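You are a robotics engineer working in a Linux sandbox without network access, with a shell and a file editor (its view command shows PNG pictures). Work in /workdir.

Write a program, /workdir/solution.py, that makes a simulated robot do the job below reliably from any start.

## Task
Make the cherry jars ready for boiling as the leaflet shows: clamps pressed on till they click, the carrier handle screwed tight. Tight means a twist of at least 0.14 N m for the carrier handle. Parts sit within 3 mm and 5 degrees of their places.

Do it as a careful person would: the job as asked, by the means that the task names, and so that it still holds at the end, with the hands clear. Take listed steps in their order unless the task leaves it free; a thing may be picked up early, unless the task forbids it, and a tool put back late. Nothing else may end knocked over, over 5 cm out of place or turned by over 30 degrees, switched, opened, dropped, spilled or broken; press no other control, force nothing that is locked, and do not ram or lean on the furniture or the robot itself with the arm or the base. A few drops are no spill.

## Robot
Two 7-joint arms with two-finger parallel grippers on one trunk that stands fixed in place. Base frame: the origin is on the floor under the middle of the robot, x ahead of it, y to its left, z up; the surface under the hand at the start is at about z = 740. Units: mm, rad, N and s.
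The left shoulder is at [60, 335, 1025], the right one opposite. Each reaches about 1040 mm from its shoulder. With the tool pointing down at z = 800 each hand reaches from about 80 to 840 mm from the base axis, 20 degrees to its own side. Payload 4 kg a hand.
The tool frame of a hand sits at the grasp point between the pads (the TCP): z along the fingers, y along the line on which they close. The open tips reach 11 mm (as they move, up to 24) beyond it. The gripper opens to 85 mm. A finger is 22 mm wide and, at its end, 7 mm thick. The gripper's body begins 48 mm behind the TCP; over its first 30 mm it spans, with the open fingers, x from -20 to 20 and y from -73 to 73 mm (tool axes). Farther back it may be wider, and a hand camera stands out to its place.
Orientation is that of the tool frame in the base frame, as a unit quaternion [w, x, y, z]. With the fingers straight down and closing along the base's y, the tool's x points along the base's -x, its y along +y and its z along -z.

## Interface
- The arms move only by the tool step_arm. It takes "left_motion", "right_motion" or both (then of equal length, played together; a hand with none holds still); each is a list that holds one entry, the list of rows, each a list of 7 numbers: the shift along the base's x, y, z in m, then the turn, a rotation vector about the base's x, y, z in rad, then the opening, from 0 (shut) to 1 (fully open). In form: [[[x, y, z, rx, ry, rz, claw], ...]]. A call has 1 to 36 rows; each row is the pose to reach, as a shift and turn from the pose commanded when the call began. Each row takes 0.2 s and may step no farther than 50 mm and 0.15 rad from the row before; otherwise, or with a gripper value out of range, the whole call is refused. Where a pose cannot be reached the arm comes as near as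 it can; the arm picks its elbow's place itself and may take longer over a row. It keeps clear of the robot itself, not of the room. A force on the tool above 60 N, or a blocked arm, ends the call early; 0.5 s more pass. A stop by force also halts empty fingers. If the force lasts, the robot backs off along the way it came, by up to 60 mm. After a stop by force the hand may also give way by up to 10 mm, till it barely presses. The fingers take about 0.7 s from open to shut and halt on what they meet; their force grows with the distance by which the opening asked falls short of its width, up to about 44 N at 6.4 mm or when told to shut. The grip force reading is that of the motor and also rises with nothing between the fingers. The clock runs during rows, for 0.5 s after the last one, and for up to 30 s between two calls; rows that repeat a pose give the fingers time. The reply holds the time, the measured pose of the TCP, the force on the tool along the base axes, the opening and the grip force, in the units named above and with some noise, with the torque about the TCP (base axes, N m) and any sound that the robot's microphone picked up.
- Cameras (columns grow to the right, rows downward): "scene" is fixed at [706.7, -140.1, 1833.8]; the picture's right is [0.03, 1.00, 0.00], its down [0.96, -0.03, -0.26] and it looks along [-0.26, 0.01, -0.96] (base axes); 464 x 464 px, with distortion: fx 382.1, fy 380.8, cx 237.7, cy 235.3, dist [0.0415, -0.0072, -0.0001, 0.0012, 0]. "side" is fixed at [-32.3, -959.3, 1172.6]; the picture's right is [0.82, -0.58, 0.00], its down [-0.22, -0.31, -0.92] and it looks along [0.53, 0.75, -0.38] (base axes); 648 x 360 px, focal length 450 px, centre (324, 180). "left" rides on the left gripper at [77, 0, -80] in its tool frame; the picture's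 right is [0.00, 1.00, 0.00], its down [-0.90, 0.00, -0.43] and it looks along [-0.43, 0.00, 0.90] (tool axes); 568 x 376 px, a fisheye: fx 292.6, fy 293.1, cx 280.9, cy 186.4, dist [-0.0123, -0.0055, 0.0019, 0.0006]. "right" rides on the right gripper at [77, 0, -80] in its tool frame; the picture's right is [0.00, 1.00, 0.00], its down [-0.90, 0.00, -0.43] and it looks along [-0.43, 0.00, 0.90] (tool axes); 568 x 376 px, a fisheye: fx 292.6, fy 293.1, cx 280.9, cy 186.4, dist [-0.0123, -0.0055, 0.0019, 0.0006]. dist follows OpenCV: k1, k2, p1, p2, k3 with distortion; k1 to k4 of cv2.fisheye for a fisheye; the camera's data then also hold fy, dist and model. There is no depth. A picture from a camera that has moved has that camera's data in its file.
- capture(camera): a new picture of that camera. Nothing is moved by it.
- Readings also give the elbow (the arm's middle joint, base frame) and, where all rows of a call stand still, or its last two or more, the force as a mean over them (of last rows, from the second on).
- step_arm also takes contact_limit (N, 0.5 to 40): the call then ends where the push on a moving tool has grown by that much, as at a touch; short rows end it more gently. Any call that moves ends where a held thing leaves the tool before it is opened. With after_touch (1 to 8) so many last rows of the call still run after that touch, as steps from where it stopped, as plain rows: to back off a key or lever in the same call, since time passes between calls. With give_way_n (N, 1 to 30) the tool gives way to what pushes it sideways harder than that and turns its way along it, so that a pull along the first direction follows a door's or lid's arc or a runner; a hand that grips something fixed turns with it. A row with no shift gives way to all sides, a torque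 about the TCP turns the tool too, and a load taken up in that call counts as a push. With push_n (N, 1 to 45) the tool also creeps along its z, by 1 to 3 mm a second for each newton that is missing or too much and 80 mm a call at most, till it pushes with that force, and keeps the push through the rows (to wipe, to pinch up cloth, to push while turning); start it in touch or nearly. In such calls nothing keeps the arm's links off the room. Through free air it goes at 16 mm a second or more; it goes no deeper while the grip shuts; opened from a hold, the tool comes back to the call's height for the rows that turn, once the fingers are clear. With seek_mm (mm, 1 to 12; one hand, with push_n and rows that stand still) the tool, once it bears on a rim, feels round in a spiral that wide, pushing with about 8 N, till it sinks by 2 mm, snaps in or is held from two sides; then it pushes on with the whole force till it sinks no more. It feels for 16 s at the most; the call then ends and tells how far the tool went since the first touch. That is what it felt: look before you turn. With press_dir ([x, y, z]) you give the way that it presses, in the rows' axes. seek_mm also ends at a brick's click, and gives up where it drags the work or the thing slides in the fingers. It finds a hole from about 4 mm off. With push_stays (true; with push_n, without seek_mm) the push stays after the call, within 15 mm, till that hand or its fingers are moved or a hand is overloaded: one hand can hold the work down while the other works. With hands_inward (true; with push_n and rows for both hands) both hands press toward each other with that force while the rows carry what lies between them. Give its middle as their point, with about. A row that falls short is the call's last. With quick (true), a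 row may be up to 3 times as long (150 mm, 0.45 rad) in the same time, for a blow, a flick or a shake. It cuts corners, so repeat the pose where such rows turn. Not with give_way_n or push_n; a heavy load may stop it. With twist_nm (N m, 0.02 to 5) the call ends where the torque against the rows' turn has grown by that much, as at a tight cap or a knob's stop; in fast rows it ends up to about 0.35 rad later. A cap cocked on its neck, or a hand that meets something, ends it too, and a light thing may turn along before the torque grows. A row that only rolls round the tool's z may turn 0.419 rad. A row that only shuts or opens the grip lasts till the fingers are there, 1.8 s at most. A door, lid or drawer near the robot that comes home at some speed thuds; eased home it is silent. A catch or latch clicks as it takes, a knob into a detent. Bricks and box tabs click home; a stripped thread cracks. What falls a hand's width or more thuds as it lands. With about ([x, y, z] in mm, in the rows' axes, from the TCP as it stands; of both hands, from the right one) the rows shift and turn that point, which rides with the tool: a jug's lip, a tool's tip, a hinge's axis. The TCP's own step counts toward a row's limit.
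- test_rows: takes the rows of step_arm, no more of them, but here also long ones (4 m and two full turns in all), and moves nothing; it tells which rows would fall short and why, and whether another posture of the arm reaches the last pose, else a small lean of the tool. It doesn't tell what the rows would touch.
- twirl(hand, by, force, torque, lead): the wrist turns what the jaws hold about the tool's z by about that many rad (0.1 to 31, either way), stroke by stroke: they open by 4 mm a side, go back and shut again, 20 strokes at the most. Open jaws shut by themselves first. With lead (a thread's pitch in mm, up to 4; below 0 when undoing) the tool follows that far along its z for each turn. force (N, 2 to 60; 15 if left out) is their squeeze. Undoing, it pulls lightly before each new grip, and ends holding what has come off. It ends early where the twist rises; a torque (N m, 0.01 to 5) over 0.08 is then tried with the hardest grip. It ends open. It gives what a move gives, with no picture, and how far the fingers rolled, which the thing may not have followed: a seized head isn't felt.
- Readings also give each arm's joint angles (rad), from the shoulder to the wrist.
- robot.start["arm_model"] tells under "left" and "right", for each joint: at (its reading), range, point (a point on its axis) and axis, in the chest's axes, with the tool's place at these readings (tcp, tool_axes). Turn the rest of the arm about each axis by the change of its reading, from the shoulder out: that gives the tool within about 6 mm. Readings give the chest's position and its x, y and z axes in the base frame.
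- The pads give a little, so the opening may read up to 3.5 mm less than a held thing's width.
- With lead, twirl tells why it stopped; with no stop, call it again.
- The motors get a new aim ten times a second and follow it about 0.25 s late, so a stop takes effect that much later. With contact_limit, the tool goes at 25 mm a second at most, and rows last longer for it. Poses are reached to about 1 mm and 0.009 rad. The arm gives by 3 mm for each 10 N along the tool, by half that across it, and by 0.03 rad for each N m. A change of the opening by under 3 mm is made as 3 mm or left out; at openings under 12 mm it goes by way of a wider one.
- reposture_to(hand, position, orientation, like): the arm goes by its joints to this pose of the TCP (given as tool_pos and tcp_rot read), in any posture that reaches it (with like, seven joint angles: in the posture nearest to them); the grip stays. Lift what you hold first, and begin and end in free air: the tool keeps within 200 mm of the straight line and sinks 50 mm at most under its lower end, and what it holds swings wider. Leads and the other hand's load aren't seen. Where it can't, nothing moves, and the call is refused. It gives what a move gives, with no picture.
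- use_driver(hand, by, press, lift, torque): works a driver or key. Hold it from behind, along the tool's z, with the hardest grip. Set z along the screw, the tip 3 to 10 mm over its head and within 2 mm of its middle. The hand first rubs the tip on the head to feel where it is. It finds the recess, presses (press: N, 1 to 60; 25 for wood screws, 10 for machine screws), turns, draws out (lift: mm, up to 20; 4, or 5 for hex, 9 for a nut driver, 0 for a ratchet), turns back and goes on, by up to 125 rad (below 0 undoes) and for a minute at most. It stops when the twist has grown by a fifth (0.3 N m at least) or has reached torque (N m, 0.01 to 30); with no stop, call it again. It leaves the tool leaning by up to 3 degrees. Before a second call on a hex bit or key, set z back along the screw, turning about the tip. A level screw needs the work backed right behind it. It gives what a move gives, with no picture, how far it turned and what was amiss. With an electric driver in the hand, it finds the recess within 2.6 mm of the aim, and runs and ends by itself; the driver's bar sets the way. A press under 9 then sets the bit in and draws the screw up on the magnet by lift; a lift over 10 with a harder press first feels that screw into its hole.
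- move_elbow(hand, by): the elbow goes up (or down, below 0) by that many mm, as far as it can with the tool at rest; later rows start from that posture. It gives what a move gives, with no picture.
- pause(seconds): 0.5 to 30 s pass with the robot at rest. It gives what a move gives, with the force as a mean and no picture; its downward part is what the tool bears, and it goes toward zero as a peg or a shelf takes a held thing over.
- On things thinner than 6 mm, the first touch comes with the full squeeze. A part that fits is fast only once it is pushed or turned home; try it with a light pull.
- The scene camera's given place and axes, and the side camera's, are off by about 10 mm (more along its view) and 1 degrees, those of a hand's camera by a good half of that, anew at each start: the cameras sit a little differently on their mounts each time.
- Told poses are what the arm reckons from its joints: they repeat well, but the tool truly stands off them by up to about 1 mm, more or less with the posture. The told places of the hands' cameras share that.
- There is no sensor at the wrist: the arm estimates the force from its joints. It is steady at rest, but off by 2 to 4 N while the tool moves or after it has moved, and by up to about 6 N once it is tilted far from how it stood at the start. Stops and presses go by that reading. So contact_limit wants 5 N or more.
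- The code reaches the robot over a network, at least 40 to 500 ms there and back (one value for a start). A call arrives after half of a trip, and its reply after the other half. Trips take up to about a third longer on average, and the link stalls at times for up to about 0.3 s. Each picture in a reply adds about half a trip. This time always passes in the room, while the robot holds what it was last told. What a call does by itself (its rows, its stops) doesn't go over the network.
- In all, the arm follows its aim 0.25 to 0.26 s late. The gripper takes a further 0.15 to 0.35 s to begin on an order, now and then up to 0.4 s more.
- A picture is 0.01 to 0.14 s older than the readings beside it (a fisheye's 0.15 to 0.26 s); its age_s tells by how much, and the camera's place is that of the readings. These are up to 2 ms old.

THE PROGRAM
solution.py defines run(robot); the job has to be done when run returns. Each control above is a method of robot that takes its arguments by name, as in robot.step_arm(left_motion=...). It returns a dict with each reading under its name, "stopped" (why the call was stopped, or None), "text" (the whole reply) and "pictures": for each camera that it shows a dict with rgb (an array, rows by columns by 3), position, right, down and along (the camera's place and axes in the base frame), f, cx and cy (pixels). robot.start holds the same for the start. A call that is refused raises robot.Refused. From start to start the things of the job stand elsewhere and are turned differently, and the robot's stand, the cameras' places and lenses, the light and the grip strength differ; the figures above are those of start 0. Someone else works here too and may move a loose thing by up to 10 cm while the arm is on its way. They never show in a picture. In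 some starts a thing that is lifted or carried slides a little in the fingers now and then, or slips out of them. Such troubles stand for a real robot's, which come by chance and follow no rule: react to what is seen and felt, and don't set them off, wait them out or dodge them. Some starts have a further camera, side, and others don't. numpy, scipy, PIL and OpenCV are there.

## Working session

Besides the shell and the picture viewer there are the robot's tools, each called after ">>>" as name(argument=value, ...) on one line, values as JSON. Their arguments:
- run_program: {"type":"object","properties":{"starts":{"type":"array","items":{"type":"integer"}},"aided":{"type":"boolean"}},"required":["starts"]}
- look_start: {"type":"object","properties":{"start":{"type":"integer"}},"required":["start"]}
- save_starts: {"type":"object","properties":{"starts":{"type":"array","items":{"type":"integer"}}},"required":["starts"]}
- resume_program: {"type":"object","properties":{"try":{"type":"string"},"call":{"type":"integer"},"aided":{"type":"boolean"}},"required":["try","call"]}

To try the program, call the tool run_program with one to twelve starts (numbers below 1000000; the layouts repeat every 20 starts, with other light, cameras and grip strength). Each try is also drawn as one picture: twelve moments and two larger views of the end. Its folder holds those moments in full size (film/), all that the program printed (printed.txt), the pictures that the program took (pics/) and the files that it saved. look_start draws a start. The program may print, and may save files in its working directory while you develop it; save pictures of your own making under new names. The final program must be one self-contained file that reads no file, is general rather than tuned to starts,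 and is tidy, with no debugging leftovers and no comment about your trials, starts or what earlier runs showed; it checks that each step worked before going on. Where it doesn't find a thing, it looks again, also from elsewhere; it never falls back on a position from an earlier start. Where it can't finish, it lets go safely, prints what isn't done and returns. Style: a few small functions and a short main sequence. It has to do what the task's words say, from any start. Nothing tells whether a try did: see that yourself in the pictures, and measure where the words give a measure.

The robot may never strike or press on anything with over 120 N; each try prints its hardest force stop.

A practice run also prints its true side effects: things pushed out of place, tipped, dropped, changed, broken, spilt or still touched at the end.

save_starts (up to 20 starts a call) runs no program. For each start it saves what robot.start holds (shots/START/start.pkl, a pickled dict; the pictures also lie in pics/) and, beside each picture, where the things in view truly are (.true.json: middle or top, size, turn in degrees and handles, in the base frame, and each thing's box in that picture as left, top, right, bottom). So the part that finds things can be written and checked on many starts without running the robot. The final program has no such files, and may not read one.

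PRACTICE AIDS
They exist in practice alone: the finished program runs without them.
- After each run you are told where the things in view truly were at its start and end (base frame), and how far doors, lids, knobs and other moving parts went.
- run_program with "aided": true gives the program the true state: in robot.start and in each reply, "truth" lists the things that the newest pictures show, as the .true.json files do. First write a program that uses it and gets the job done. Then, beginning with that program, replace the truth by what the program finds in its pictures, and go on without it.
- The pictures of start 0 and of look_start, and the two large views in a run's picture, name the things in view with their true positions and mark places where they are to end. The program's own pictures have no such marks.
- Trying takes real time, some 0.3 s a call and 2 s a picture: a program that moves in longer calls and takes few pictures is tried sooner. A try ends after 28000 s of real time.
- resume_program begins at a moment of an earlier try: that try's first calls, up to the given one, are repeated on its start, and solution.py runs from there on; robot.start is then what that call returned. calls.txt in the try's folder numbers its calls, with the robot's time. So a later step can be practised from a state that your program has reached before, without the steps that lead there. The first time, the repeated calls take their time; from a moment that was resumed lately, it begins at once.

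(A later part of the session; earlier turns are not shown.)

```bash
cd /workdir; cat src/a_geo.py src/b_arm.py src/c_view.py
```

```text
"""Get three cherry jars ready for the boiler, in the leaflet's order.

Jars into the carrier's cups, then rings, lids and clamps onto the jars, then
the handle onto the carrier's stud and the thermometer into the handle.
Poses are 4 x 4 matrices in the base frame; lengths are mm, angles degrees.
"""
from contextlib import suppress
from dataclasses import dataclass, field, replace

import cv2
import numpy as np
from numpy.linalg import inv, norm
from scipy.optimize import least_squares
from scipy.spatial.transform import Rotation

TABLE = 740.0


class Setback(Exception):
    """A step did not work out."""


class Stuck(Setback):
    """An arm's joints are at their end."""


class Lost(Setback):
    """A part is not where it was."""


# ---------------------------------------------------------------- geometry

def shift(x=0.0, y=0.0, z=0.0):
    """The pose (or poses, for arrays) of a plain shift."""
    xyz = np.stack(np.broadcast_arrays(x, y, z), -1)
    out = np.tile(np.eye(4), xyz.shape[:-1] + (1, 1))
    out[..., :3, 3] = xyz
    return out


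def turn(axis, degrees):
    """The pose (or poses, for an array) of a turn about 'x', 'y' or 'z'."""
    angle = np.radians(degrees)
    i, j = {"x": (1, 2), "y": (2, 0), "z": (0, 1)}[axis]
    out = np.tile(np.eye(4), angle.shape + (1, 1))
    out[..., i, i] = out[..., j, j] = np.cos(angle)
    out[..., j, i], out[..., i, j] = np.sin(angle), -np.sin(angle)
    return out


def nudge(six):
    """The pose (or poses) of a shift and a rotation vector, given as six numbers."""
    out = shift(*six.T[:3])
    out[..., :3, :3] = Rotation.from_rotvec(six[..., 3:], degrees=True).as_matrix()
    return out


def every(first, second):
    """All products of two sets of poses."""
    return (first.reshape(-1, 1, 4, 4) @ second.reshape(1, -1, 4, 4)).reshape(-1, 4, 4)


def apply(pose, points):
    return np.asarray(points, float) @ pose[..., :3, :3].swapaxes(-1, -2) + pose[..., None, :3, 3]


def gap(a, b):
    """The level distance between two poses."""
    return norm(a[..., :2, 3] - b[..., :2, 3], axis=-1)


def heading(vector):
    return np.degrees(np.arctan2(vector[..., 1], vector[..., 0]))


def wrap(degrees):
    return (degrees + 180) % 360 - 180


def pointing(yaw, lean=0.0):
    """A tool pointing down, its camera behind it as seen along yaw, leaning to the camera's side."""
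    return turn("z", yaw) @ turn("y", 180 - np.asarray(lean))


# -------------------------------------------------------------------- arms

UPPER_ARM, FOREARM, WRIST_TO_TCP = 420.8, 314.3, 310.0
MOST_BEND = 108.0
RESTS = {"left": (315, 330, 885), "right": (300, -540, 930)}
ROW_UNITS = np.repeat([0.001, np.pi / 180], 3)
FULL_OPENING = 85.0
CAMERA = shift(77, 0, -80)


def tip_reach(width):
    """How far the finger tips stand beyond the TCP at this opening."""
    return np.sqrt(57.0 ** 2 - (width / 2 - 6.3) ** 2) - 33.0


def finger_blocks(width):
    """The corners of the blocks that make up the fingers at this opening, in the tool's frame."""
    tip, half = tip_reach(width), width / 2
    sizes = [(11.5, (half - 0.5, half + 8), (tip - 40, tip)), (11, (half, half + 16), (tip - 40, tip - 9)),
             (18, (0.8 * half, half + 26), (-70, tip - 40)), (38, (0, 40), (-70, -62))]
    return np.array([[(a, side * b, c) for a in (-x, x) for b in ys for c in zs]
                     for x, ys, zs in sizes for side in (1, -1)])


def hand_balls(width):
    """The hand at this opening as balls, in the tool's frame: their centres and their radii."""
    tip, half = tip_reach(width), width / 2
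    finger = [(x, half + 4, tip - 4, 4) for x in (-7, 0, 7)] + [(x, half + 8, tip - 18, 8) for x in (-4, 4)]
    finger += [(0, half + 10, tip - 36, 13), (0, half + 10, tip - 60, 20)]
    finger += [(0, 42 + 0.27 * width, -38 - 0.3 * width, 10), (0, 55 + 0.08 * width, -64 - 0.27 * width, 11)]
    body = [(0, 0, -95, 42), (0, 0, -130, 42), (0, 0, -170, 44), (0, 0, -230, 52), (0, 0, -310, 62)]
    body += [(81, 0, -95, 22), (-40, 0, -100, 24)] + [(62, y, -155, 19) for y in (-33, -11, 11, 33)]
    balls = np.vstack([finger, np.array(finger) * [1, -1, 1, 1], body])
    return balls[:, :3], balls[:, 3]


def motion(start, end):
    """The shift and the rotation vector that lead from one pose to the other."""
    spin = Rotation.from_matrix(end[:3, :3] @ start[:3, :3].T).as_rotvec(degrees=True)
    return np.concatenate([end[:3, 3] - start[:3, 3], spin])


def level_range(height):
    """How near to the shoulder and how far from it the wrist may be, at this height over it."""
    upright_arm = 58 + np.sqrt(np.maximum(FOREARM ** 2 - (UPPER_ARM - 4 - height) ** 2, 0))
    folded, stretched = (np.sqrt(np.maximum(span ** 2 - height ** 2, 0)) for span in (260, 729))
    return np.maximum(upright_arm, folded), stretched


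class Arm:
    def __init__(self, robot, side):
        self.robot, self.side = robot, side
        self.sign = 1 if side == "left" else -1
        self.shoulder = np.array([60.0, 335.0 * self.sign, 1025.0])
        self.rest = shift(*RESTS[side]) @ pointing(90 * self.sign)
        self.mount, self.aligned, self.load = np.eye(4), False, None
        self.opening, self.sounds = FULL_OPENING, []
        self.failed = []        # tool poses at which a grasp came to nothing
        self.note(robot.start)

    def note(self, reply):
        """Take over the readings of a reply."""
        w, x, y, z = reply[self.side + "_tcp_rot"]
        self.pose = shift(*reply[self.side + "_tool_pos"])
        self.pose[:3, :3] = Rotation.from_quat([x, y, z, w]).as_matrix()
        self.width = reply[self.side + "_width"]
        self.joints = np.degrees(reply[self.side + "_joint angles"])
        self.elbow = np.array(reply[self.side + "_elbow"])
        self.sounds += [line for line in reply["text"].splitlines() if "heard" in line]
        self.aim, self.stopped = self.pose, reply.get("stopped") or ""
        self.fell_short = "out of reach" in reply["text"]

    def call(self, control, **arguments):
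        try:
            self.note(control(**arguments))
        except self.robot.Refused as refusal:
            raise Setback(f"a call was refused ({refusal})") from refusal

    def wrist(self, poses):
        """The wrist's place, from the shoulder."""
        return poses[..., :3, 3] - WRIST_TO_TCP * poses[..., :3, 2] - self.shoulder

    def posture(self, poses):
        """Span from shoulder to wrist, and the wrist's swing, bend and roll, with the elbow up."""
        wrist = self.wrist(poses)
        span = norm(wrist, axis=-1)
        fold = (span ** 2 + FOREARM ** 2 - UPPER_ARM ** 2) / (2 * span * FOREARM)
        slope = np.arcsin(wrist[..., 2] / span) - np.arccos(np.clip(fold, -1, 1))
        forearm = turn("z", heading(wrist)) @ turn("y", 90 - np.degrees(slope))
        tool = forearm[..., :3, :3].swapaxes(-1, -2) @ poses[..., :3, :3]
        bend = np.degrees(np.arccos(np.clip(tool[..., 2, 2], -1, 1)))
        roll = np.degrees(np.arctan2(-tool[..., 2, 1], -tool[..., 2, 0])) % 360
        return span, heading(tool[..., 2]), bend, roll

    def strain(self, poses):
        """How awkward these poses are for the arm; infinite where it should not go."""
        span, swing, bend, roll = self.posture(poses)
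        wrist = self.wrist(poses)
        level, (nearest, farthest) = norm(wrist[..., :2], axis=-1), level_range(wrist[..., 2])
        x, y, _ = np.moveaxis(wrist + self.shoulder, -1, 0)
        parked = shift(*RESTS["right" if self.side == "left" else "left"])
        own_side = (gap(shift(x, y), parked) > 240) & (gap(poses, parked) > 150) & (x > 210) & (y < 380)
        fine = (own_side & (level > nearest + 4) & (level < farthest - 4) & (abs(swing) < 115)
                & (bend > 11) & (bend < MOST_BEND - 1) & (abs(roll - 180) < 155))
        cost = np.maximum(span - 670, 0) / 50 + np.maximum(abs(roll - 180) - 125, 0) / 30
        return np.where(fine, cost + np.maximum(32 - bend, 0) / 8, np.inf)

    def eased(self, place, yaw, pitch, bank):
        """The tool's pose, leaning less and moved level as far as the arm's joints call for."""
        share = np.linspace(1, 0, 21)
        tools = shift(*place) @ turn("z", yaw) @ turn("y", share * pitch) @ turn("x", share * bank) @ pointing(0)
        tool = tools[np.argmax(self.posture(tools)[2] < MOST_BEND)]
        wrist = self.wrist(tool)
        level = norm(wrist[:2])
        return shift(*wrist[:2] * (np.clip(level, *level_range(wrist[2])) / level - 1)) @ tool

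    def path(self, goals, step):
        """Poses a step apart through the goals; the wrist rolls the way that its joint allows."""
        start, roll = self.aim, 180 - self.sign * self.joints[6]
        for goal in goals:
            first, last = (Rotation.from_matrix((p @ pointing(0))[:3, :3]).as_euler("ZYX", degrees=True)
                           for p in (start, goal))
            angles = wrap(last - first)
            if abs(angles).max() > 5 or gap(start, goal) > 40:
                end_roll = self.posture(goal)[3]
                needed = end_roll - roll + wrap(heading(self.wrist(goal)) - heading(self.wrist(start)))
                angles[0], roll = needed + wrap(angles[0] - needed), end_roll
            way = goal[:3, 3] - start[:3, 3]
            count = int(np.ceil(max(norm(way) / step, norm(angles) / 7.5, 1e-3)))
            for part in np.arange(1, count + 1) / count:
                yield self.eased(start[:3, 3] + part * way, *(first + part * angles))
            start = goal

    def rows(self, goals, step):
        """The path, filled in where it goes too far for one row."""
        out = [self.aim]
        for pose in self.path(goals, step):
            last, way, pivot = out[-1], motion(out[-1], pose), shift(*out[-1][:3, 3])
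            count = int(max(norm(way[:3]) / 48, norm(way[3:]) / 8.3)) + 1
            out += [pivot @ nudge(way * (i + 1) / count) @ inv(pivot) @ last for i in range(count)]
        return out[1:]

    def play(self, poses, **options):
        """Send the poses as rows; returns whether the arm met something, if the options let it."""
        rows = [[*motion(self.aim, pose) * ROW_UNITS, self.opening / FULL_OPENING] for pose in poses]
        self.call(self.robot.step_arm, **{self.side + "_motion": [np.array(rows).tolist()]}, **options)
        miss = self.pose[:3, 3] - poses[-1][:3, 3]
        if "left the tool" in self.stopped or self.stopped and not options:
            raise Setback(f"the {self.side} hand was {self.stopped}")
        if self.fell_short and norm(miss) > 3:
            raise Stuck(f"the {self.side} arm did not get there")
        if not self.stopped:
            self.aim = shift(*0.3 * miss * (norm(miss) < 2.5)) @ poses[-1]
        return bool(self.stopped)

    def move(self, *goals, opening=None, step=42.0, **options):
        """Go through the goals and come to rest; returns whether the arm met something."""
        self.opening = self.opening if opening is None else opening
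        poses = self.rows(goals, step) if goals else [self.aim]
        poses += poses[-1:]
        return any(self.play(poses[i:i + 36], **options) for i in range(0, len(poses) - 1, 35))

    def lift(self, by, **options):
        return self.move(shift(z=by) @ self.aim, **options)

    def raise_elbow(self):
        """Keep the elbow over the arm's line, away from the wall and from the trunk."""
        wrist = self.wrist(self.pose)
        aside = (self.elbow - self.shoulder) @ [-wrist[1], wrist[0], 0] / np.hypot(*wrist[:2])
        if abs(aside) > (30 if self.elbow[1] > 345 else 80):
            self.call(self.robot.move_elbow, hand=self.side, by=150)

    def raised(self, goal, height):
        """The tool's pose and the goal, each raised to at least this height."""
        return [shift(z=max(height - pose[2, 3], 0)) @ pose for pose in (self.aim, goal)]

    def unwind(self, goal, height):
        """Go up over the height, across joint by joint into the usual posture, and down to the goal."""
        up, across = self.raised(goal, height + 50)
        with suppress(Stuck):
            self.move(up)
        *_, pose = self.path([across], 1000)
        _, _, bend, roll = self.posture(pose)
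        like = [-self.sign * heading(self.wrist(pose)), 35, 0, 95, 0, bend, self.sign * (180 - roll)]
        quaternion = np.roll(Rotation.from_matrix(pose[:3, :3]).as_quat(), 1)
        self.call(self.robot.reposture_to, hand=self.side, position=pose[:3, 3].tolist(),
                  orientation=quaternion.tolist(), like=np.radians(like).tolist())
        self.move(goal)

    def travel(self, goal, height, opening=None):
        """Go up to the height, across and down to the goal, minding the posture on the way."""
        self.opening = self.opening if opening is None else opening
        poses, stretch = self.rows(self.raised(goal, height), 42), 4 if self.side == "left" else 18
        with suppress(Stuck):
            for i in range(0, len(poses), stretch):
                self.raise_elbow()
                self.play(poses[i:i + stretch])
            if self.joints[1] > 0 and abs(self.joints[4]) < 150:
                return self.move(goal)
        self.unwind(goal, height)

    def park(self, height):
        """Go to rest; the left arm joint by joint if it can, which keeps its elbow off the wall."""
        if self.side == "left":
            with suppress(Setback):
                return self.unwind(self.rest, height)
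        self.travel(self.rest, height)


# ---------------------------------------------------------------- pictures

def ramp(values, low, high):
    return np.clip((values - low) / (high - low), 0, 1)


def colours(rgb):
    """How well each pixel fits each named look, judged against the counter's wood."""
    logs = np.log(cv2.GaussianBlur(rgb, (0, 0), 0.8) + 8)
    red, green, blue = np.moveaxis(logs, -1, 0)
    woody = (red - blue > 0.25) & (abs(red - green - 0.22) < 0.17) & (green > blue + 0.1) & (green > 4.3)
    usual = np.median(logs[woody], axis=0) if woody.sum() > 2000 else np.float32([5.2, 5.0, 4.7])
    red, green, blue = np.moveaxis(logs - usual, -1, 0)
    cool, pale = green - red, blue - green
    clipped = (rgb[..., 0] > 248) & (rgb[..., 2] < 225)
    cool[clipped] = np.minimum(cool[clipped], 0)
    wood = ramp(np.hypot(cool, pale), 0.18, 0.1) * ramp(green, -1.0, -0.7)
    grey = ramp(pale, 0.1, 0.2) * ramp(abs(cool - 0.2), 0.22, 0.12)
    lines = [cv2.morphologyEx(image, cv2.MORPH_TOPHAT, np.ones((7, 7))) for image in (0.5 * blue, cool + pale)]
    dark = ramp(green, -0.35, -0.65)
    reddish = np.maximum(ramp(cool, -0.13, -0.25), 0.7 * grey * ramp(cool, 0.24, 0.18))
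    return {"wood": wood, "counter": wood, "other": 1 - wood, "grey": grey, "dark": dark, "red": reddish,
            "cherry": np.maximum(reddish, 0.7 * np.maximum(dark, 1 - wood)),
            "pit": ramp(cv2.morphologyEx(green, cv2.MORPH_BLACKHAT, np.ones((41, 41))), 0.3, 0.55),
            "green": np.maximum(ramp(cool, 0.22, 0.3), 0.8 * grey * ramp(green, -0.1, 0.1)),
            "glint": cv2.dilate(ramp(np.maximum(*lines), 0.05, 0.12), np.ones((3, 3)))}


def edge_field(rgb):
    """The edges' strength and doubled direction per pixel, each edge scaled to its own contrast."""
    smooth = cv2.GaussianBlur(np.sqrt(rgb / rgb.mean()), (0, 0), 0.9)
    dx, dy = cv2.Scharr(smooth, -1, 1, 0) / 32, cv2.Scharr(smooth, -1, 0, 1) / 32
    peak = cv2.blur(cv2.dilate((dx * dx + dy * dy).sum(-1), np.ones((3, 3))), (3, 3))
    return np.dstack([(dx * dx - dy * dy).sum(-1), (2 * dx * dy).sum(-1)]) / (peak[..., None] + 0.012 ** 2)


def read(image, u, v):
    """The image's values at these tables of columns and rows."""
    return np.concatenate([cv2.remap(image, u[i:i + 30000], v[i:i + 30000], cv2.INTER_LINEAR)
                           for i in range(0, len(u), 30000)])


class View:
    """A picture from a hand's camera, with the fingers blanked out unless they are asked for."""

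    def __init__(self, arm, fingers=False):
        self.lens = arm.robot.capture(camera=arm.side)["pictures"][arm.side]
        self.arm, self.tool = arm, arm.pose
        self.told = arm.pose @ CAMERA
        self.told[:3, :3] = np.column_stack([self.lens[axis] for axis in ("right", "down", "along")])
        rgb = self.lens["rgb"].astype(np.float32)
        clear = self.unhidden(rgb.shape[:2], [] if fingers else finger_blocks(arm.width))
        self.colours = {name: fit * clear for name, fit in colours(rgb).items()}
        sharp = edge_field(rgb) * clear[..., None]
        self.edges = [sharp] + [cv2.GaussianBlur(sharp, (0, 0), blur) * (1 + blur / 2) for blur in (1.2, 3)]

    @property
    def eye(self):
        return (self.told @ self.arm.mount)[:3, 3]

    def pixels(self, poses, points):
        """Columns and rows of the points, for each pose."""
        precision = np.float32 if poses.ndim > 2 else float
        relative = (inv(self.told @ self.arm.mount) @ poses).astype(precision)
        points = np.column_stack([points, np.ones(len(points))]).astype(precision).T
        x, y, z = (relative[..., axis, :] @ points for axis in range(3))
        off = np.sqrt(x * x + y * y) + 1e-6
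        angle = np.arctan2(off, z)
        scale = angle * np.polyval(np.float32([*self.lens["dist"][::-1], 1]), angle * angle) / off
        return x * scale * self.lens["f"] + self.lens["cx"], y * scale * self.lens["fy"] + self.lens["cy"]

    def unhidden(self, size, blocks):
        """1 inside the lens' circle, except on these blocks of the hand."""
        mask = np.zeros(size, np.float32)
        cv2.circle(mask, (round(self.lens["cx"]), round(self.lens["cy"])), round(1.02 * self.lens["f"]), 1, -1)
        for corners in blocks:
            outline = np.column_stack(self.pixels(self.tool, corners))
            cv2.fillConvexPoly(mask, cv2.convexHull(outline.round().astype(np.int32)), 0)
        return mask

    def share(self, colour, poses, points):
        """For each pose, the share of the points that have this look."""
        return read(self.colours[colour], *self.pixels(poses.reshape(-1, 4, 4), points)).mean(-1)

    def match(self, outline, poses, softness=0):
        """For each pose, how well the outline's strokes lie along the edges, from 0 to 1."""
        (u, v), (u2, v2) = self.pixels(poses, outline.mean(1)), self.pixels(poses, outline[:, 1])
        du, dv, field = u2 - u, v2 - v, read(self.edges[softness], u, v)
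        along = field[..., 0] * (dv * dv - du * du) - field[..., 1] * 2 * du * dv
        return (along / (du * du + dv * dv + 1e-9)).mean(-1)


def fit(sights, guess, spread, pivot, marks=(), doubt=0.01):
    """The pose near the guess that best suits these pairs of a view and an outline, and its match.

    The spread is the leeway in shifts along and turns about the pivot's axes.
    """
    spread, dice = np.array(spread, float), np.random.default_rng(0)
    mean, scatter, held = np.zeros(6), np.eye(6), inv(pivot) @ guess
    for softness in (2, 2, 1, 1, 1, 0, 0, 0, 0):
        tries = dice.multivariate_normal(mean, scatter, 70 * np.count_nonzero(spread)) * (spread > 0)
        poses = pivot @ nudge(tries * spread) @ held
        merit = np.mean([view.match(outline, poses, softness) + sum(view.share(c, poses, at) for c, at in marks)
                         for view, outline in sights], axis=0)
        best = tries[np.argsort(doubt * (tries ** 2).sum(1) - merit)[:len(tries) // 14]]
        mean, scatter = best.mean(0), 0.15 * scatter + 1.2 * np.cov(best.T)
    pose = pivot @ nudge(mean * spread) @ held
    return pose, np.mean([view.match(outline, pose[None]) for view, outline in sights])


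def strokes(*lines, length=3.0):
    """Polylines, cut into short strokes: the form in which outlines are matched."""
    out = []
    for line in lines:
        line = np.array(line, float)
        for a, b in zip(line, line[1:]):
            ends = np.linspace(a, b, max(round(norm(b - a) / length), 1) + 1)
            out += zip(ends, ends[1:])
    return np.array(out)


def arc(radius, z, start=0, end=360, count=None):
    """Points on a level circle about the z axis."""
    angle = np.radians(np.linspace(start, end, count or max(round(radius * (end - start) / 200), 8) + 1))
    return np.column_stack([radius * np.cos(angle), radius * np.sin(angle), np.full(len(angle), z)])


def spots(radius, z, count):
    return arc(radius, z, count=count + 1)[1:]
```

```bash
cd /workdir; cat src/d_kinds.py src/e_bench.py
```

```text
# ------------------------------------------------------------------- parts

@dataclass(eq=False)
class Aspect:
    """How a part looks from its top, its side or its foot."""
    outline: np.ndarray     # of a round part: with the eye toward its +x
    marks: list             # (colour, points): its core, what is round that, and more
    guides: int = 3         # how many of the further marks help to fit the outline


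@dataclass(eq=False)
class Kind:
    """A kind of part, in its own frame: upright, with the origin in the middle of its foot."""
    name: str
    turns: int              # how many turns about its z axis leave it the same
    solids: list            # (half length, half width, corner radius, bottom, top)
    top: Aspect = None
    side: Aspect = None
    rests: list = field(default_factory=lambda: [shift()])  # how it can lie on the counter, the usual way first
    grasps: tuple = ()      # (tool pose, width), good for putting it into its place
    makeshifts: tuple = ()  # further grasps, only good for setting it down on the way
    least: float = 0.2      # the least match that counts as seeing it
    foot: Aspect = None
    sway: float = 0.5       # how far it may turn between the pads when it is taken upright
    slack: float = 0.0      # how far short of a grasp the finger tips may land

    def alike(self, poses):
        """The same poses, in all turns that make no difference."""
        return every(poses, turn("z", np.arange(self.turns) * 360 / self.turns))

    def from_above(self, pose):
        if self.foot and pose[2, 2] < -0.7:
            return self.foot
        return self.top if upright(pose) or not self.side else self.side

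    def core(self, pose):
        """The middle of what tells the part from other things."""
        return apply(pose, self.from_above(pose).marks[0][1]).mean(0)

    def ends(self, pose):
        return apply(pose, [(0, 0, self.solids[0][3]), (0, 0, self.solids[-1][4])])

    def middle(self, pose):
        return self.ends(pose).mean(0)

    def seen_from(self, view, pose):
        """The view, and the outline that the part shows in it."""
        eye = apply(inv(pose), [view.eye])[0]
        over = eye - [0, 0, self.solids[-1][4]]
        aside = norm(over[:2]) if self.turns == ROUND else abs(over[1])
        aspect = self.top if over[2] > 0.66 * aside or not self.side else self.side
        aspect = self.foot if self.foot and (eye[2] < -2 * aside or pose[2, 2] < -0.7) else aspect
        facing = heading(eye) if self.turns == ROUND else 180 * (self.turns == 2 and eye[1] < 0)
        outline = apply(turn("z", facing), aspect.outline)
        along, sight = outline[:, 1] - outline[:, 0], outline[:, 0] - eye
        return view, outline[abs((along * sight).sum(1)) < 0.93 * norm(along, axis=1) * norm(sight, axis=1)]


@dataclass(eq=False)
class Part:
    kind: Kind
    pose: np.ndarray
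    fitted: bool = False
    drawn: bool = False     # a ring that has been drawn out on its rails
    clicked: bool = False   # a clamp that has snapped on

    def sits_at(self, pose):
        off = self.kind.alike(inv(pose) @ self.pose)
        twisted = self.kind.turns < ROUND and abs(heading(off[:, :3, 0])).min() > 5
        return norm(off[0, :3, 3]) < 3 and off[0, 2, 2] > np.cos(np.radians(4)) and not twisted


@dataclass(eq=False)
class Find:
    kind: Kind
    pose: np.ndarray
    score: float
    eye: np.ndarray


def both_sides(*lines):
    return [np.array(line) * [1, side, 1] for line in lines for side in (1, -1)]


def clamp_profile(out):
    """The clamp's sheet as seen edge on, moved outward by so much."""
    leg = np.array([(34.5 + out, 7, 1), (31.75 + out, 7, 5), (31.75 + out, 7, 24 + out)])
    loop = np.array([(10.3 + out, 7, 25), (10.3 + out, 7, 36.5 + out)])
    return [np.vstack([half, half[::-1] * [-1, 1, 1]]) for half in (leg, loop)]


def clamp_top(end):
    """One half of the clamp as seen from its top."""
    lines = [[(10.8, 6.7, 24.3), (32.4, 6.7, 24.3), (32.4, -6.7, 24.3), (10.8, -6.7, 24.3)],
             [(0, 6.7, 36.7), (10.8, 6.7, 36.7), (10.8, -6.7, 36.7), (0, -6.7, 36.7)],
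             [(0, 6.7, 24.3), (10.8, 6.7, 24.3)], [(33, 6.7, 22.3), (33, 6.7, 5), (33.8, 6.7, 1)]]
    return [np.array(line) * [end, 1, 1] for line in lines]


def clamp_foot(end):
    """One half of the clamp as seen from its foot."""
    lines = both_sides([(0, 6.7, 23.7), (31.7, 6.7, 23.7), (31.7, 6.7, 6), (35.4, 6.7, 0.5), (35.4, 0, 0.5)])
    return [line * [end, 1, 1] for line in lines]


def handle_profile(out):
    """The sides of the handle's shaft and knob, moved outward by so much."""
    return both_sides([(0, 9 + out, 0), (0, 9 + out, 100)], [(0, 16.5 + out, 104), (0, 16.5 + out, 123)])


def across(ys, zs):
    """A grid of points in the plane through a round part's axis that faces the eye."""
    return np.array([(0, y, z) for y in ys for z in zs])


def cylinder(radius, bottom, top):
    return radius, radius, radius, bottom, top


def grasps(width, tips, yaws=(0,), rolls=(0, 180)):
    """Grasps that put the finger tips at (x, y, z) with a lean, in these turns of the part and of the wrist."""
    tools = [turn("z", yaw) @ shift(*tip) @ pointing(0, lean) @ turn("z", roll)
             for *tip, lean in tips for yaw in yaws for roll in rolls]
    return tuple((tool @ shift(z=-tip_reach(width)), width) for tool in tools)


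ROUND = 24
REACH = np.array([(150, -800), (890, 450)])
SUPPORTS = [0, 10, 22, 36, 50, 64, 78, 92]
FINGERS = strokes(*both_sides([(10.6, 49.6, -26), (10.6, 49.6, 8), (10.6, 44.4, 8), (10.6, 44.4, -26)],
                              [(6.4, 42.4, 10.2), (-8.2, 42.4, 10.2)], [(-10.2, 42.4, 8), (-10.2, 42.4, -26)]),
                  length=2)
HOLES = every(turn("z", [30, 150, 270]), turn("z", [0, 9, -9, 0, 18, -18]) @ shift([45, 65, 65, 87, 87, 87], 0, 10))
HOLE = strokes(arc(4.15, 0))
THERMOMETER_SIDE = [arc(8.7, 97.4, -80, 80), arc(8, 49, -80, 80),
                    *both_sides([(0, 9, 56), (0, 9, 100)], [(0, 3.7, 5), (0, 3.7, 35)])]

CARRIER = Kind(
    "carrier", 3, [cylinder(105, 0, 10), cylinder(96, 10, 28)],
    Aspect(apply(HOLES, HOLE.reshape(-1, 3)).reshape(-1, 2, 3),
           [("grey", np.vstack([spots(100, 10, 12), spots(20, 10, 4)])), ("wood", spots(118, 10, 16)),
            ("pit", HOLES[:, :3, 3])]),
    least=0.3)
JAR = Kind(
    "jar", ROUND, [cylinder(30, 0, 83)],
    Aspect(strokes(arc(30, 75.3), arc(21.5, 71), arc(26.5, 0, -60, 60)),
           [("red", np.vstack([spots(19, 71, 8), spots(8, 71, 3)])), ("wood", spots(38, 75, 12))]),
    Aspect(strokes(*both_sides([(0, 23, 6), (0, 23, 66)], [(0, 27, 2), (0, 27, 68)], [(0, 22, 78), (0, 22, 82)],
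                               arc(30, 76, 50, 90)),
                   arc(22, 2, -80, 80), arc(22, 70, -80, 80), arc(22, 83, -80, 80)),
           [("cherry", across([-17, 0, 17], [10, 28, 46, 64])),
            ("wood", np.vstack([across([-36, 36], [5, 28, 52, 75]), across([-12, 12], [-16, 98])])),
            ("other", across([-17, -9, 9, 17], [75, 80]))]),
    [shift(), shift(z=28.7) @ turn("y", -87.6) @ shift(z=-41)],
    grasps(59, [(0, 0, 56, 0), (4.9, 0, 56.6, 15), (9.5, 0, 58.5, 30)]),
    grasps(54, [(-7.8, 0, 33, -45), (-11, 0, 38, -70), (-12, 0, 40, -88), (-11, 0, 42, -110)]))
RING = Kind(
    "ring", 1, [cylinder(29, 0, 2)],
    Aspect(strokes(arc(29.2, 1, 12, 348), arc(23.3, 1), [(30, 5, 1), (38.2, 5, 1), (38.2, -5, 1), (30, -5, 1)]),
           [("red", spots(26, 1, 12)), ("wood", spots(55, -10, 12)), ("red", [(32, 0, 1), (35, 2, 1), (35, -2, 1)]),
            ("wood", spots(14, 0, 6))]),
    rests=[shift(z=22), shift()],
    grasps=grasps(10, [(42, 0, -8, 0), (44, 0, -8, 12), (46.5, 0, -7, 24), (42.5, 0, -7, -12)], rolls=[0]),
    makeshifts=grasps(8, [(0, 26, -6, 0)], range(-45, 226, 45)),
    sway=3, slack=12)
LID = Kind(
    "lid", ROUND, [cylinder(29, 0, 11)],
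    Aspect(strokes(arc(27.5, 11, 90, 270), arc(27, 11, -60, 60), arc(28.75, 0, -90, 90)),
           [("green", np.vstack([spots(25, 8, 12), spots(10, 11, 3)])), ("wood", spots(37, 6, 12))]),
    grasps=grasps(58, [(0, 0, 2.1, 0), (0, 0, 3.8, 12)]))
CLAMP = Kind(
    "clamp", 2, [(36, 7, 0, 0, 25), (11, 7, 0, 24, 37)],
    Aspect(strokes(*clamp_top(1), *clamp_top(-1)),
           [("grey", spots(4, 36.7, 6)), ("wood", [(x, y, 24.3) for x in (-42, -25, 25, 42) for y in (-16, 16)]),
            ("grey", [(x, y, 24.3) for x in (-28, -18, 18, 28) for y in (-3, 3)])]),
    Aspect(strokes(*clamp_profile(1), *clamp_profile(-1)),
           [("glint", [(0, 7, 24)]), ("wood", spots(22, 0, 12)[:, [0, 2, 1]] * [2, 1, 1.4] + [0, -7, 24]),
            ("glint", strokes(*clamp_profile(0), length=8).mean(1))]),
    [shift(y=24, z=7) @ turn("x", 90), shift(), shift(z=37) @ turn("x", 180)],
    grasps(22, [(0, 0, 25.5, 0), (1, 0, 27, 15)], [-90]),
    grasps(22, [(-2.3, 0, 30.8, 45), (1.5, 0, 38.3, 70), (5.3, 0, 38.8, 90), (1.5, 0, 43.3, 110)], [-90])
    + grasps(14.5, [(5.3, 0, 30, 90)], [-90], (90, 270)) + grasps(14.5, [(1.5, 0, 30, 90)], [-110, -70], (90, 270))
    + grasps(67, [(-2.3, 0, 26, 135)], [-90]),
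    foot=Aspect(strokes(*clamp_foot(1), *clamp_foot(-1)),
                [("grey", spots(4, 23.7, 6)), ("wood", [(x, y, 23.7) for x in (-48, -20, 20, 48) for y in (-16, 16)]),
                 ("grey", [(x, y, z) for x, z in ((-33.5, 2), (-20, 24), (20, 24), (33.5, 2)) for y in (-3, 3)]),
                 *(("counter", spots(3, 20, 4) + [x, y, 0]) for x, y in ((-56, 0), (56, 0), (0, 24), (0, -24)))],
                guides=0))
HANDLE = Kind(
    "handle", ROUND, [cylinder(9, 0, 104), cylinder(16.5, 104, 128)],
    Aspect(strokes(arc(14, 128), arc(7.1, 128), arc(16.2, 104, -80, 80), *both_sides([(0, 9, 0), (0, 9, 50)]),
                   arc(9, 0, -90, 90)),
           [("dark", np.vstack([spots(14, 118, 8), spots(3, 128, 3)])), ("wood", spots(30, 116, 12))]),
    Aspect(strokes(*handle_profile(0), arc(9, 0, -90, 90), arc(16.5, 104, -90, 90), arc(14, 128, -90, 90)),
           [("dark", spots(11, 0, 8)[:, [2, 0, 1]] + [0, 0, 116]),
            ("wood", spots(30, 0, 12)[:, [2, 0, 1]] + [0, 0, 116]), ("grey", across([0], range(6, 100, 12))),
            ("other", strokes(*handle_profile(-2), length=12).mean(1)),
            ("wood", strokes(*handle_profile(3), length=12).mean(1))]),
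    [shift(z=17.5) @ turn("y", -85.7) @ shift(z=-116), shift()],
    grasps(33, [(0, 0, 107, 0)], rolls=[0]),
    grasps(33, [(-7.8, 0, 108.1, -45)]) + grasps(18, [(-7.5, 0, z, -86) for z in (12, 70)])
    + grasps(33, [(-7, 0, 113, -86)], [-22, 22]))
THERMOMETER = Kind(
    "thermometer", ROUND, [cylinder(4, 0, 49), cylinder(9, 49, 106)],
    Aspect(strokes(arc(6.3, 106), arc(8.7, 103.3, 90, 270), *THERMOMETER_SIDE),
           [("red", spots(6, 103, 6)), ("wood", spots(17, 100, 12)), ("other", across([0], [56, 66]))]),
    Aspect(strokes(arc(6.3, 106, -80, 80), *THERMOMETER_SIDE),
           [("red", across([-5, 5], [98, 103])), ("wood", across([-15, 15], [60, 80, 100])),
            ("other", across([-3, 3], [58, 72, 86]))]),
    [shift(z=5), shift(z=9) @ turn("y", -90) @ shift(z=-100)],
    grasps(18, [(0, 0, 76, 0), (4, 0, 76, 15), (1, 0, 76, -45)]),
    grasps(18, [(-3, 0, 74, -70), (-7, 0, 74, -90)]) + grasps(8, [(-3, 0, 25, -90)]))
BLOCK = Kind(
    "block", 1, [(65, 30, 0, 0, 35)],
    Aspect(strokes(arc(10.25, 35) + [35, 0, 0],
                   [(65, 30, 35), (-65, 30, 35), (-65, -30, 35), (65, -30, 35), (65, 30, 35)]),
           [("pit", spots(7, 35, 6) + [35, 0, 0]), ("wood", spots(16, 35, 12) + [35, 0, 0]),
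            ("other", [(-40, 0, 35), (-40, 0, 70)])]),
    rests=[shift(-35)])
RAILS = Kind("rails", 1, [(42, 45, 0, -22, 0)])
NEEDED = [CARRIER, BLOCK, HANDLE] + 3 * [JAR, RING, LID, CLAMP]


def upright(pose):
    """Whether a part stands, on its foot or on its top, rather than lies."""
    return abs(pose[2, 2]) > 0.7


def inside(place, area):
    return (area[0] < place[:2]).all() and (place[:2] < area[1]).all()


def clearance(points, parts):
    """Each point's distance from the nearest of these parts."""
    nearest = np.full(points.shape[:-1], 999.0)
    for part in parts:
        x, y, z = np.moveaxis(apply(inv(part.pose), points), -1, 0)
        for length, width, corner, bottom, top in part.kind.solids:
            aside = np.hypot(np.maximum(abs(x) - length + corner, 0), np.maximum(abs(y) - width + corner, 0)) - corner
            nearest = np.minimum(nearest, np.hypot(np.maximum(aside, 0), z - np.clip(z, bottom, top)))
    return nearest


def likeness(views, marks, poses):
    """For each pose, how well the colours there agree with the marks."""
    shares = [view.share(colour, poses, points) for colour, points in marks for view in views]
    return np.prod(shares, axis=0) ** (1 / len(shares))


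def locate(views, kind, guess, leeway=3.0, tilt=0.0):
    """The pose of a part near the guess, and how well its outline matches; without tilt it rests as guessed."""
    aspect = kind.from_above(guess)
    turning = leeway * (kind.turns < ROUND or not upright(guess))
    pivot = shift(*apply(guess, aspect.outline.mean((0, 1))[None])[0])
    sights = [kind.seen_from(view, guess) for view in views]
    return fit(sights, guess, [leeway, leeway, tilt / 2, tilt, tilt, turning], pivot, aspect.marks[2:][:aspect.guides])


def sighting(views, kind, guess, leeway):
    """Like locate, but the colour of the part's core counts in the score."""
    pose, match = locate(views, kind, guess, leeway)
    return pose, match * (1 + likeness(views, kind.from_above(guess).marks[:1], pose)[0]) / 2


def search(views, kind, rest, middle, radius):
    """The parts of this kind, resting like this, that the views may show near this place."""
    steps, marks = np.arange(-radius, radius + 1, 3.0), kind.from_above(rest).marks
    grid = shift(middle[0] + steps[:, None], middle[1] + steps, TABLE).reshape(-1, 4, 4)
    core, around = (likeness(views, [(colour, apply(rest, points))], grid) for colour, points in marks[:2])
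    likely = np.argsort(-core * around)[:min(800, 1 + np.sum((core > 0.55) & (around > 0.4)))]
    poses = every(grid[likely], turn("z", np.arange(0, 360 / kind.turns if upright(rest) else 360, 4)) @ rest)
    alike = likeness(views, marks, poses)
    poses, found = poses[np.argsort(-alike)[:min(3000, np.sum(alike > 0.55))]], []
    if len(poses):
        promise = likeness(views, marks, poses) + 0.5 * views[0].match(kind.from_above(rest).outline, poses, 2)
        poses = poses[np.argsort(-promise)]
    while len(poses) and len(found) < 7:
        pose, match = locate(views, kind, poses[0])
        found.append(Find(kind, pose, match * likeness(views, marks, poses[0])[0] ** 3, views[0].eye))
        reversed_ = poses[:, :3, 2] @ poses[0, :3, 2] < -0.9
        poses = poses[reversed_ | (gap(poses @ inv(rest), poses[0] @ inv(rest)) > 30)]
    return found


def triangulate(views, kind, middle, known, area):
    """The pose of a part near this place as two views show it, also where other parts prop it up."""
    for view in views:
        view.colours["wood"] = np.maximum(view.colours["wood"], 0.75)
    fellows = [kind.core(part.pose) for part in known if part.kind is kind]
    finds = [(find, support) for support in SUPPORTS for rest in kind.rests
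             for find in search(views, kind, shift(z=support) @ rest, middle, 180)
             if inside(kind.core(find.pose), area) and all(norm(kind.core(find.pose) - core) > 25 for core in fellows)]
    options = []
    for find, support in sorted(finds, key=lambda pair: -pair[0].score)[:6]:
        tilted = locate(views, kind, locate(views, kind, find.pose, 4, 12)[0], 2, 4)
        for (pose, match), propped in ((locate(views, kind, find.pose), support > 0), (tilted, True)):
            score = match * likeness(views, kind.from_above(pose).marks, pose)[0]
            room = clearance(np.linspace(*kind.ends(pose), 5), known).min()
            if score > 0.27 and (room < 35 or not propped):
                options.append((score * (0.85 if pose is tilted[0] else 1) * (0.85 if room < 8 else 1), pose))
    if not options:
        raise Lost(f"the {kind.name} is not near where it was")
    return max(options, key=lambda option: option[0])[1]


def pick_out(finds, wanted, known, area, least=0.15):
    """The wanted parts among the finds: the best attested first, and none in line with a known part."""
    def attested(find):
        others = [f for f in finds if f.kind is find.kind and norm(f.eye - find.eye) > 50]
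        return find.score + 0.9 * max([f.score for f in others if gap(f.pose, find.pose) < 12], default=0)

    parts, wanted = [], list(wanted)
    for find in sorted(finds, key=attested, reverse=True):
        core = find.kind.core(find.pose)
        behind = find.eye + (core - find.eye) * (find.eye[2] - TABLE) / (find.eye[2] - core[2])
        sight = np.linspace(find.eye, behind, 100)
        free = clearance(sight, [p for p in known + parts if p.kind is not BLOCK]).min() > 3
        if find.kind in wanted and attested(find) > least and free and inside(core, area):
            parts.append(Part(find.kind, find.pose))
            wanted.remove(find.kind)
    return parts


# ---------------------------------------------------------------- planning

SPARE = 17.0            # how much wider than a part the fingers open
HOVER = 50.0            # how far over a grasp the hand stops to look
REGRASP = 6.0           # the cost of setting a part down on the way


@dataclass
class Seat:
    """A place for a part: its pose on a base part, and how deep it goes in."""
    base: Part
    offset: np.ndarray
    depth: float

    @property
    def pose(self):
        return self.base.pose @ self.offset


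def effort(arm, tools, width, obstacles):
    """How awkward or cramped it is for the hand to stand at these poses; infinite where it cannot."""
    cost = np.maximum(arm.strain(tools), arm.strain(shift(z=HOVER) @ tools)) + 2 * np.hypot(*tools[:, :2, 2].T)
    cost += np.where(tools[:, 2, 2] > -0.65, np.inf, 4 * abs(tools[:, 2, 1]))
    for pose in arm.failed:
        cost += 7 * ((abs(tools - pose)[:, :3, :3].max((1, 2)) < 0.3) & (gap(tools, pose) < 20))
    open_to = np.isfinite(cost)
    centres, radii = hand_balls(width + SPARE)
    centres = apply(tools[open_to], centres)
    room = (clearance(centres, obstacles) - radii).min(1)
    room[(centres[..., 2] - radii).min(1) < TABLE - 1] = 0
    rearmost = (centres[..., 0] + radii - 0.5 * (centres[..., 2] - TABLE)).max(1)
    toward_leaflet = np.maximum(rearmost - np.maximum(tools[open_to, 0, 3] + 30, 670), 0)
    cost[open_to] += np.where(room < 2, np.inf, np.maximum(14 - room, 0) / 3) + toward_leaflet / 8
    return cost


def pinches(tools, rails):
    """Whether the fingers, shutting at these poses, would catch a rail between their tips."""
    between = [(x, y, tip_reach(0) - back) for x in (-11, 0, 11) for y in (-6, 0, 6) for back in (0, 10)]
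    x, y, _ = np.moveaxis(apply(inv(rails.pose) @ tools, between), -1, 0)
    return ((abs(x) < 39) & (abs(abs(y) - 12.6) < 4.5)).any(1)


def holds(arm, kind, poses, obstacles):
    """By pose and grasp: the least effort of holding the part there, and the part's turn that gives it."""
    rails = [part for part in obstacles if part.kind is RAILS]
    if len(poses) == 1:
        below = kind.core(poses[0]) - np.outer(np.arange(0, 100, 5), [0, 0, 1])
        obstacles = [part for part in obstacles if clearance(below, [part]).min() > 0]
    turned = (kind.alike(poses) if upright(poses[0]) or len(poses) == 1 else poses).reshape(len(poses), -1, 4, 4)
    costs = [effort(arm, every(turned, grasp @ shift(z=-kind.slack)), width, obstacles)
             + 20 * sum(pinches(every(turned, grasp), pair) for pair in rails)
             for grasp, width in kind.grasps + kind.makeshifts]
    costs = np.stack(costs, -1).reshape(len(poses), -1, len(costs))
    return costs.min(1), turned[np.arange(len(poses))[:, None], costs.argmin(1)]


def finishing(arm, kind, pose, obstacles):
    """Like holds, for a part's final place, where makeshifts will not do."""
    costs, turned = holds(arm, kind, pose[None], obstacles)
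    costs[:, len(kind.grasps):] = np.inf
    return costs, turned


def stopovers(kind, others):
    """Sets of poses in which the part could be set down on the free middle of the counter."""
    front = min(part.pose[0, 3] for part in others)
    places = shift(np.arange(front + 45, front + 310, 33)[:, None], np.arange(-450, 200, 35), TABLE).reshape(-1, 4, 4)
    places = places[clearance(places[:, :3, 3] + [0, 0, 8], others) > (80 if kind is HANDLE else 55)]
    turned = every(places, turn("z", np.arange(0, 360, 30)))
    lying = [turned @ shift(*-kind.middle(rest)[:2]) @ rest for rest in kind.rests if not upright(rest)]
    return lying if kind is THERMOMETER else lying + [turned if kind.turns < ROUND else places]


def next_carry(arms, part, goal, stops, others):
    """The first carry on the easiest way to the goal: arm, grasp, the part's turn for it, and where it goes."""
    kind, grips = part.kind, part.kind.grasps + part.kind.makeshifts
    rows = [[holds(arm, kind, poses, others) for arm in arms] for poses in [part.pose[None]] + stops if len(poses)]
    last = finishing(arms[0], kind, goal, others)
    rows.append([last] + (len(arms) - 1) * [(last[0] + np.inf, last[1])])
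    costs, poses = (np.vstack([np.hstack([cell[i] for cell in row]) for row in rows]) for i in (0, 1))
    costs += (gap(poses, part.pose) + gap(poses, goal)) / 800
    left = np.append(np.full(len(costs) - 1, np.inf), 0)
    for _ in range(3):
        onward = (costs + left[:, None])[1:].min(0)
        left[:-1] = (costs + onward).min(1)[:-1] + REGRASP
    hold = (costs[0] + onward).argmin()
    if np.isinf(left[0]):
        raise Setback(f"there is no way to take the {kind.name} to its place")
    stop = 1 + (costs[:, hold] + left)[1:].argmin()
    return arms[hold // len(grips)], grips[hold % len(grips)], poses[0, hold], poses[stop, hold]
```

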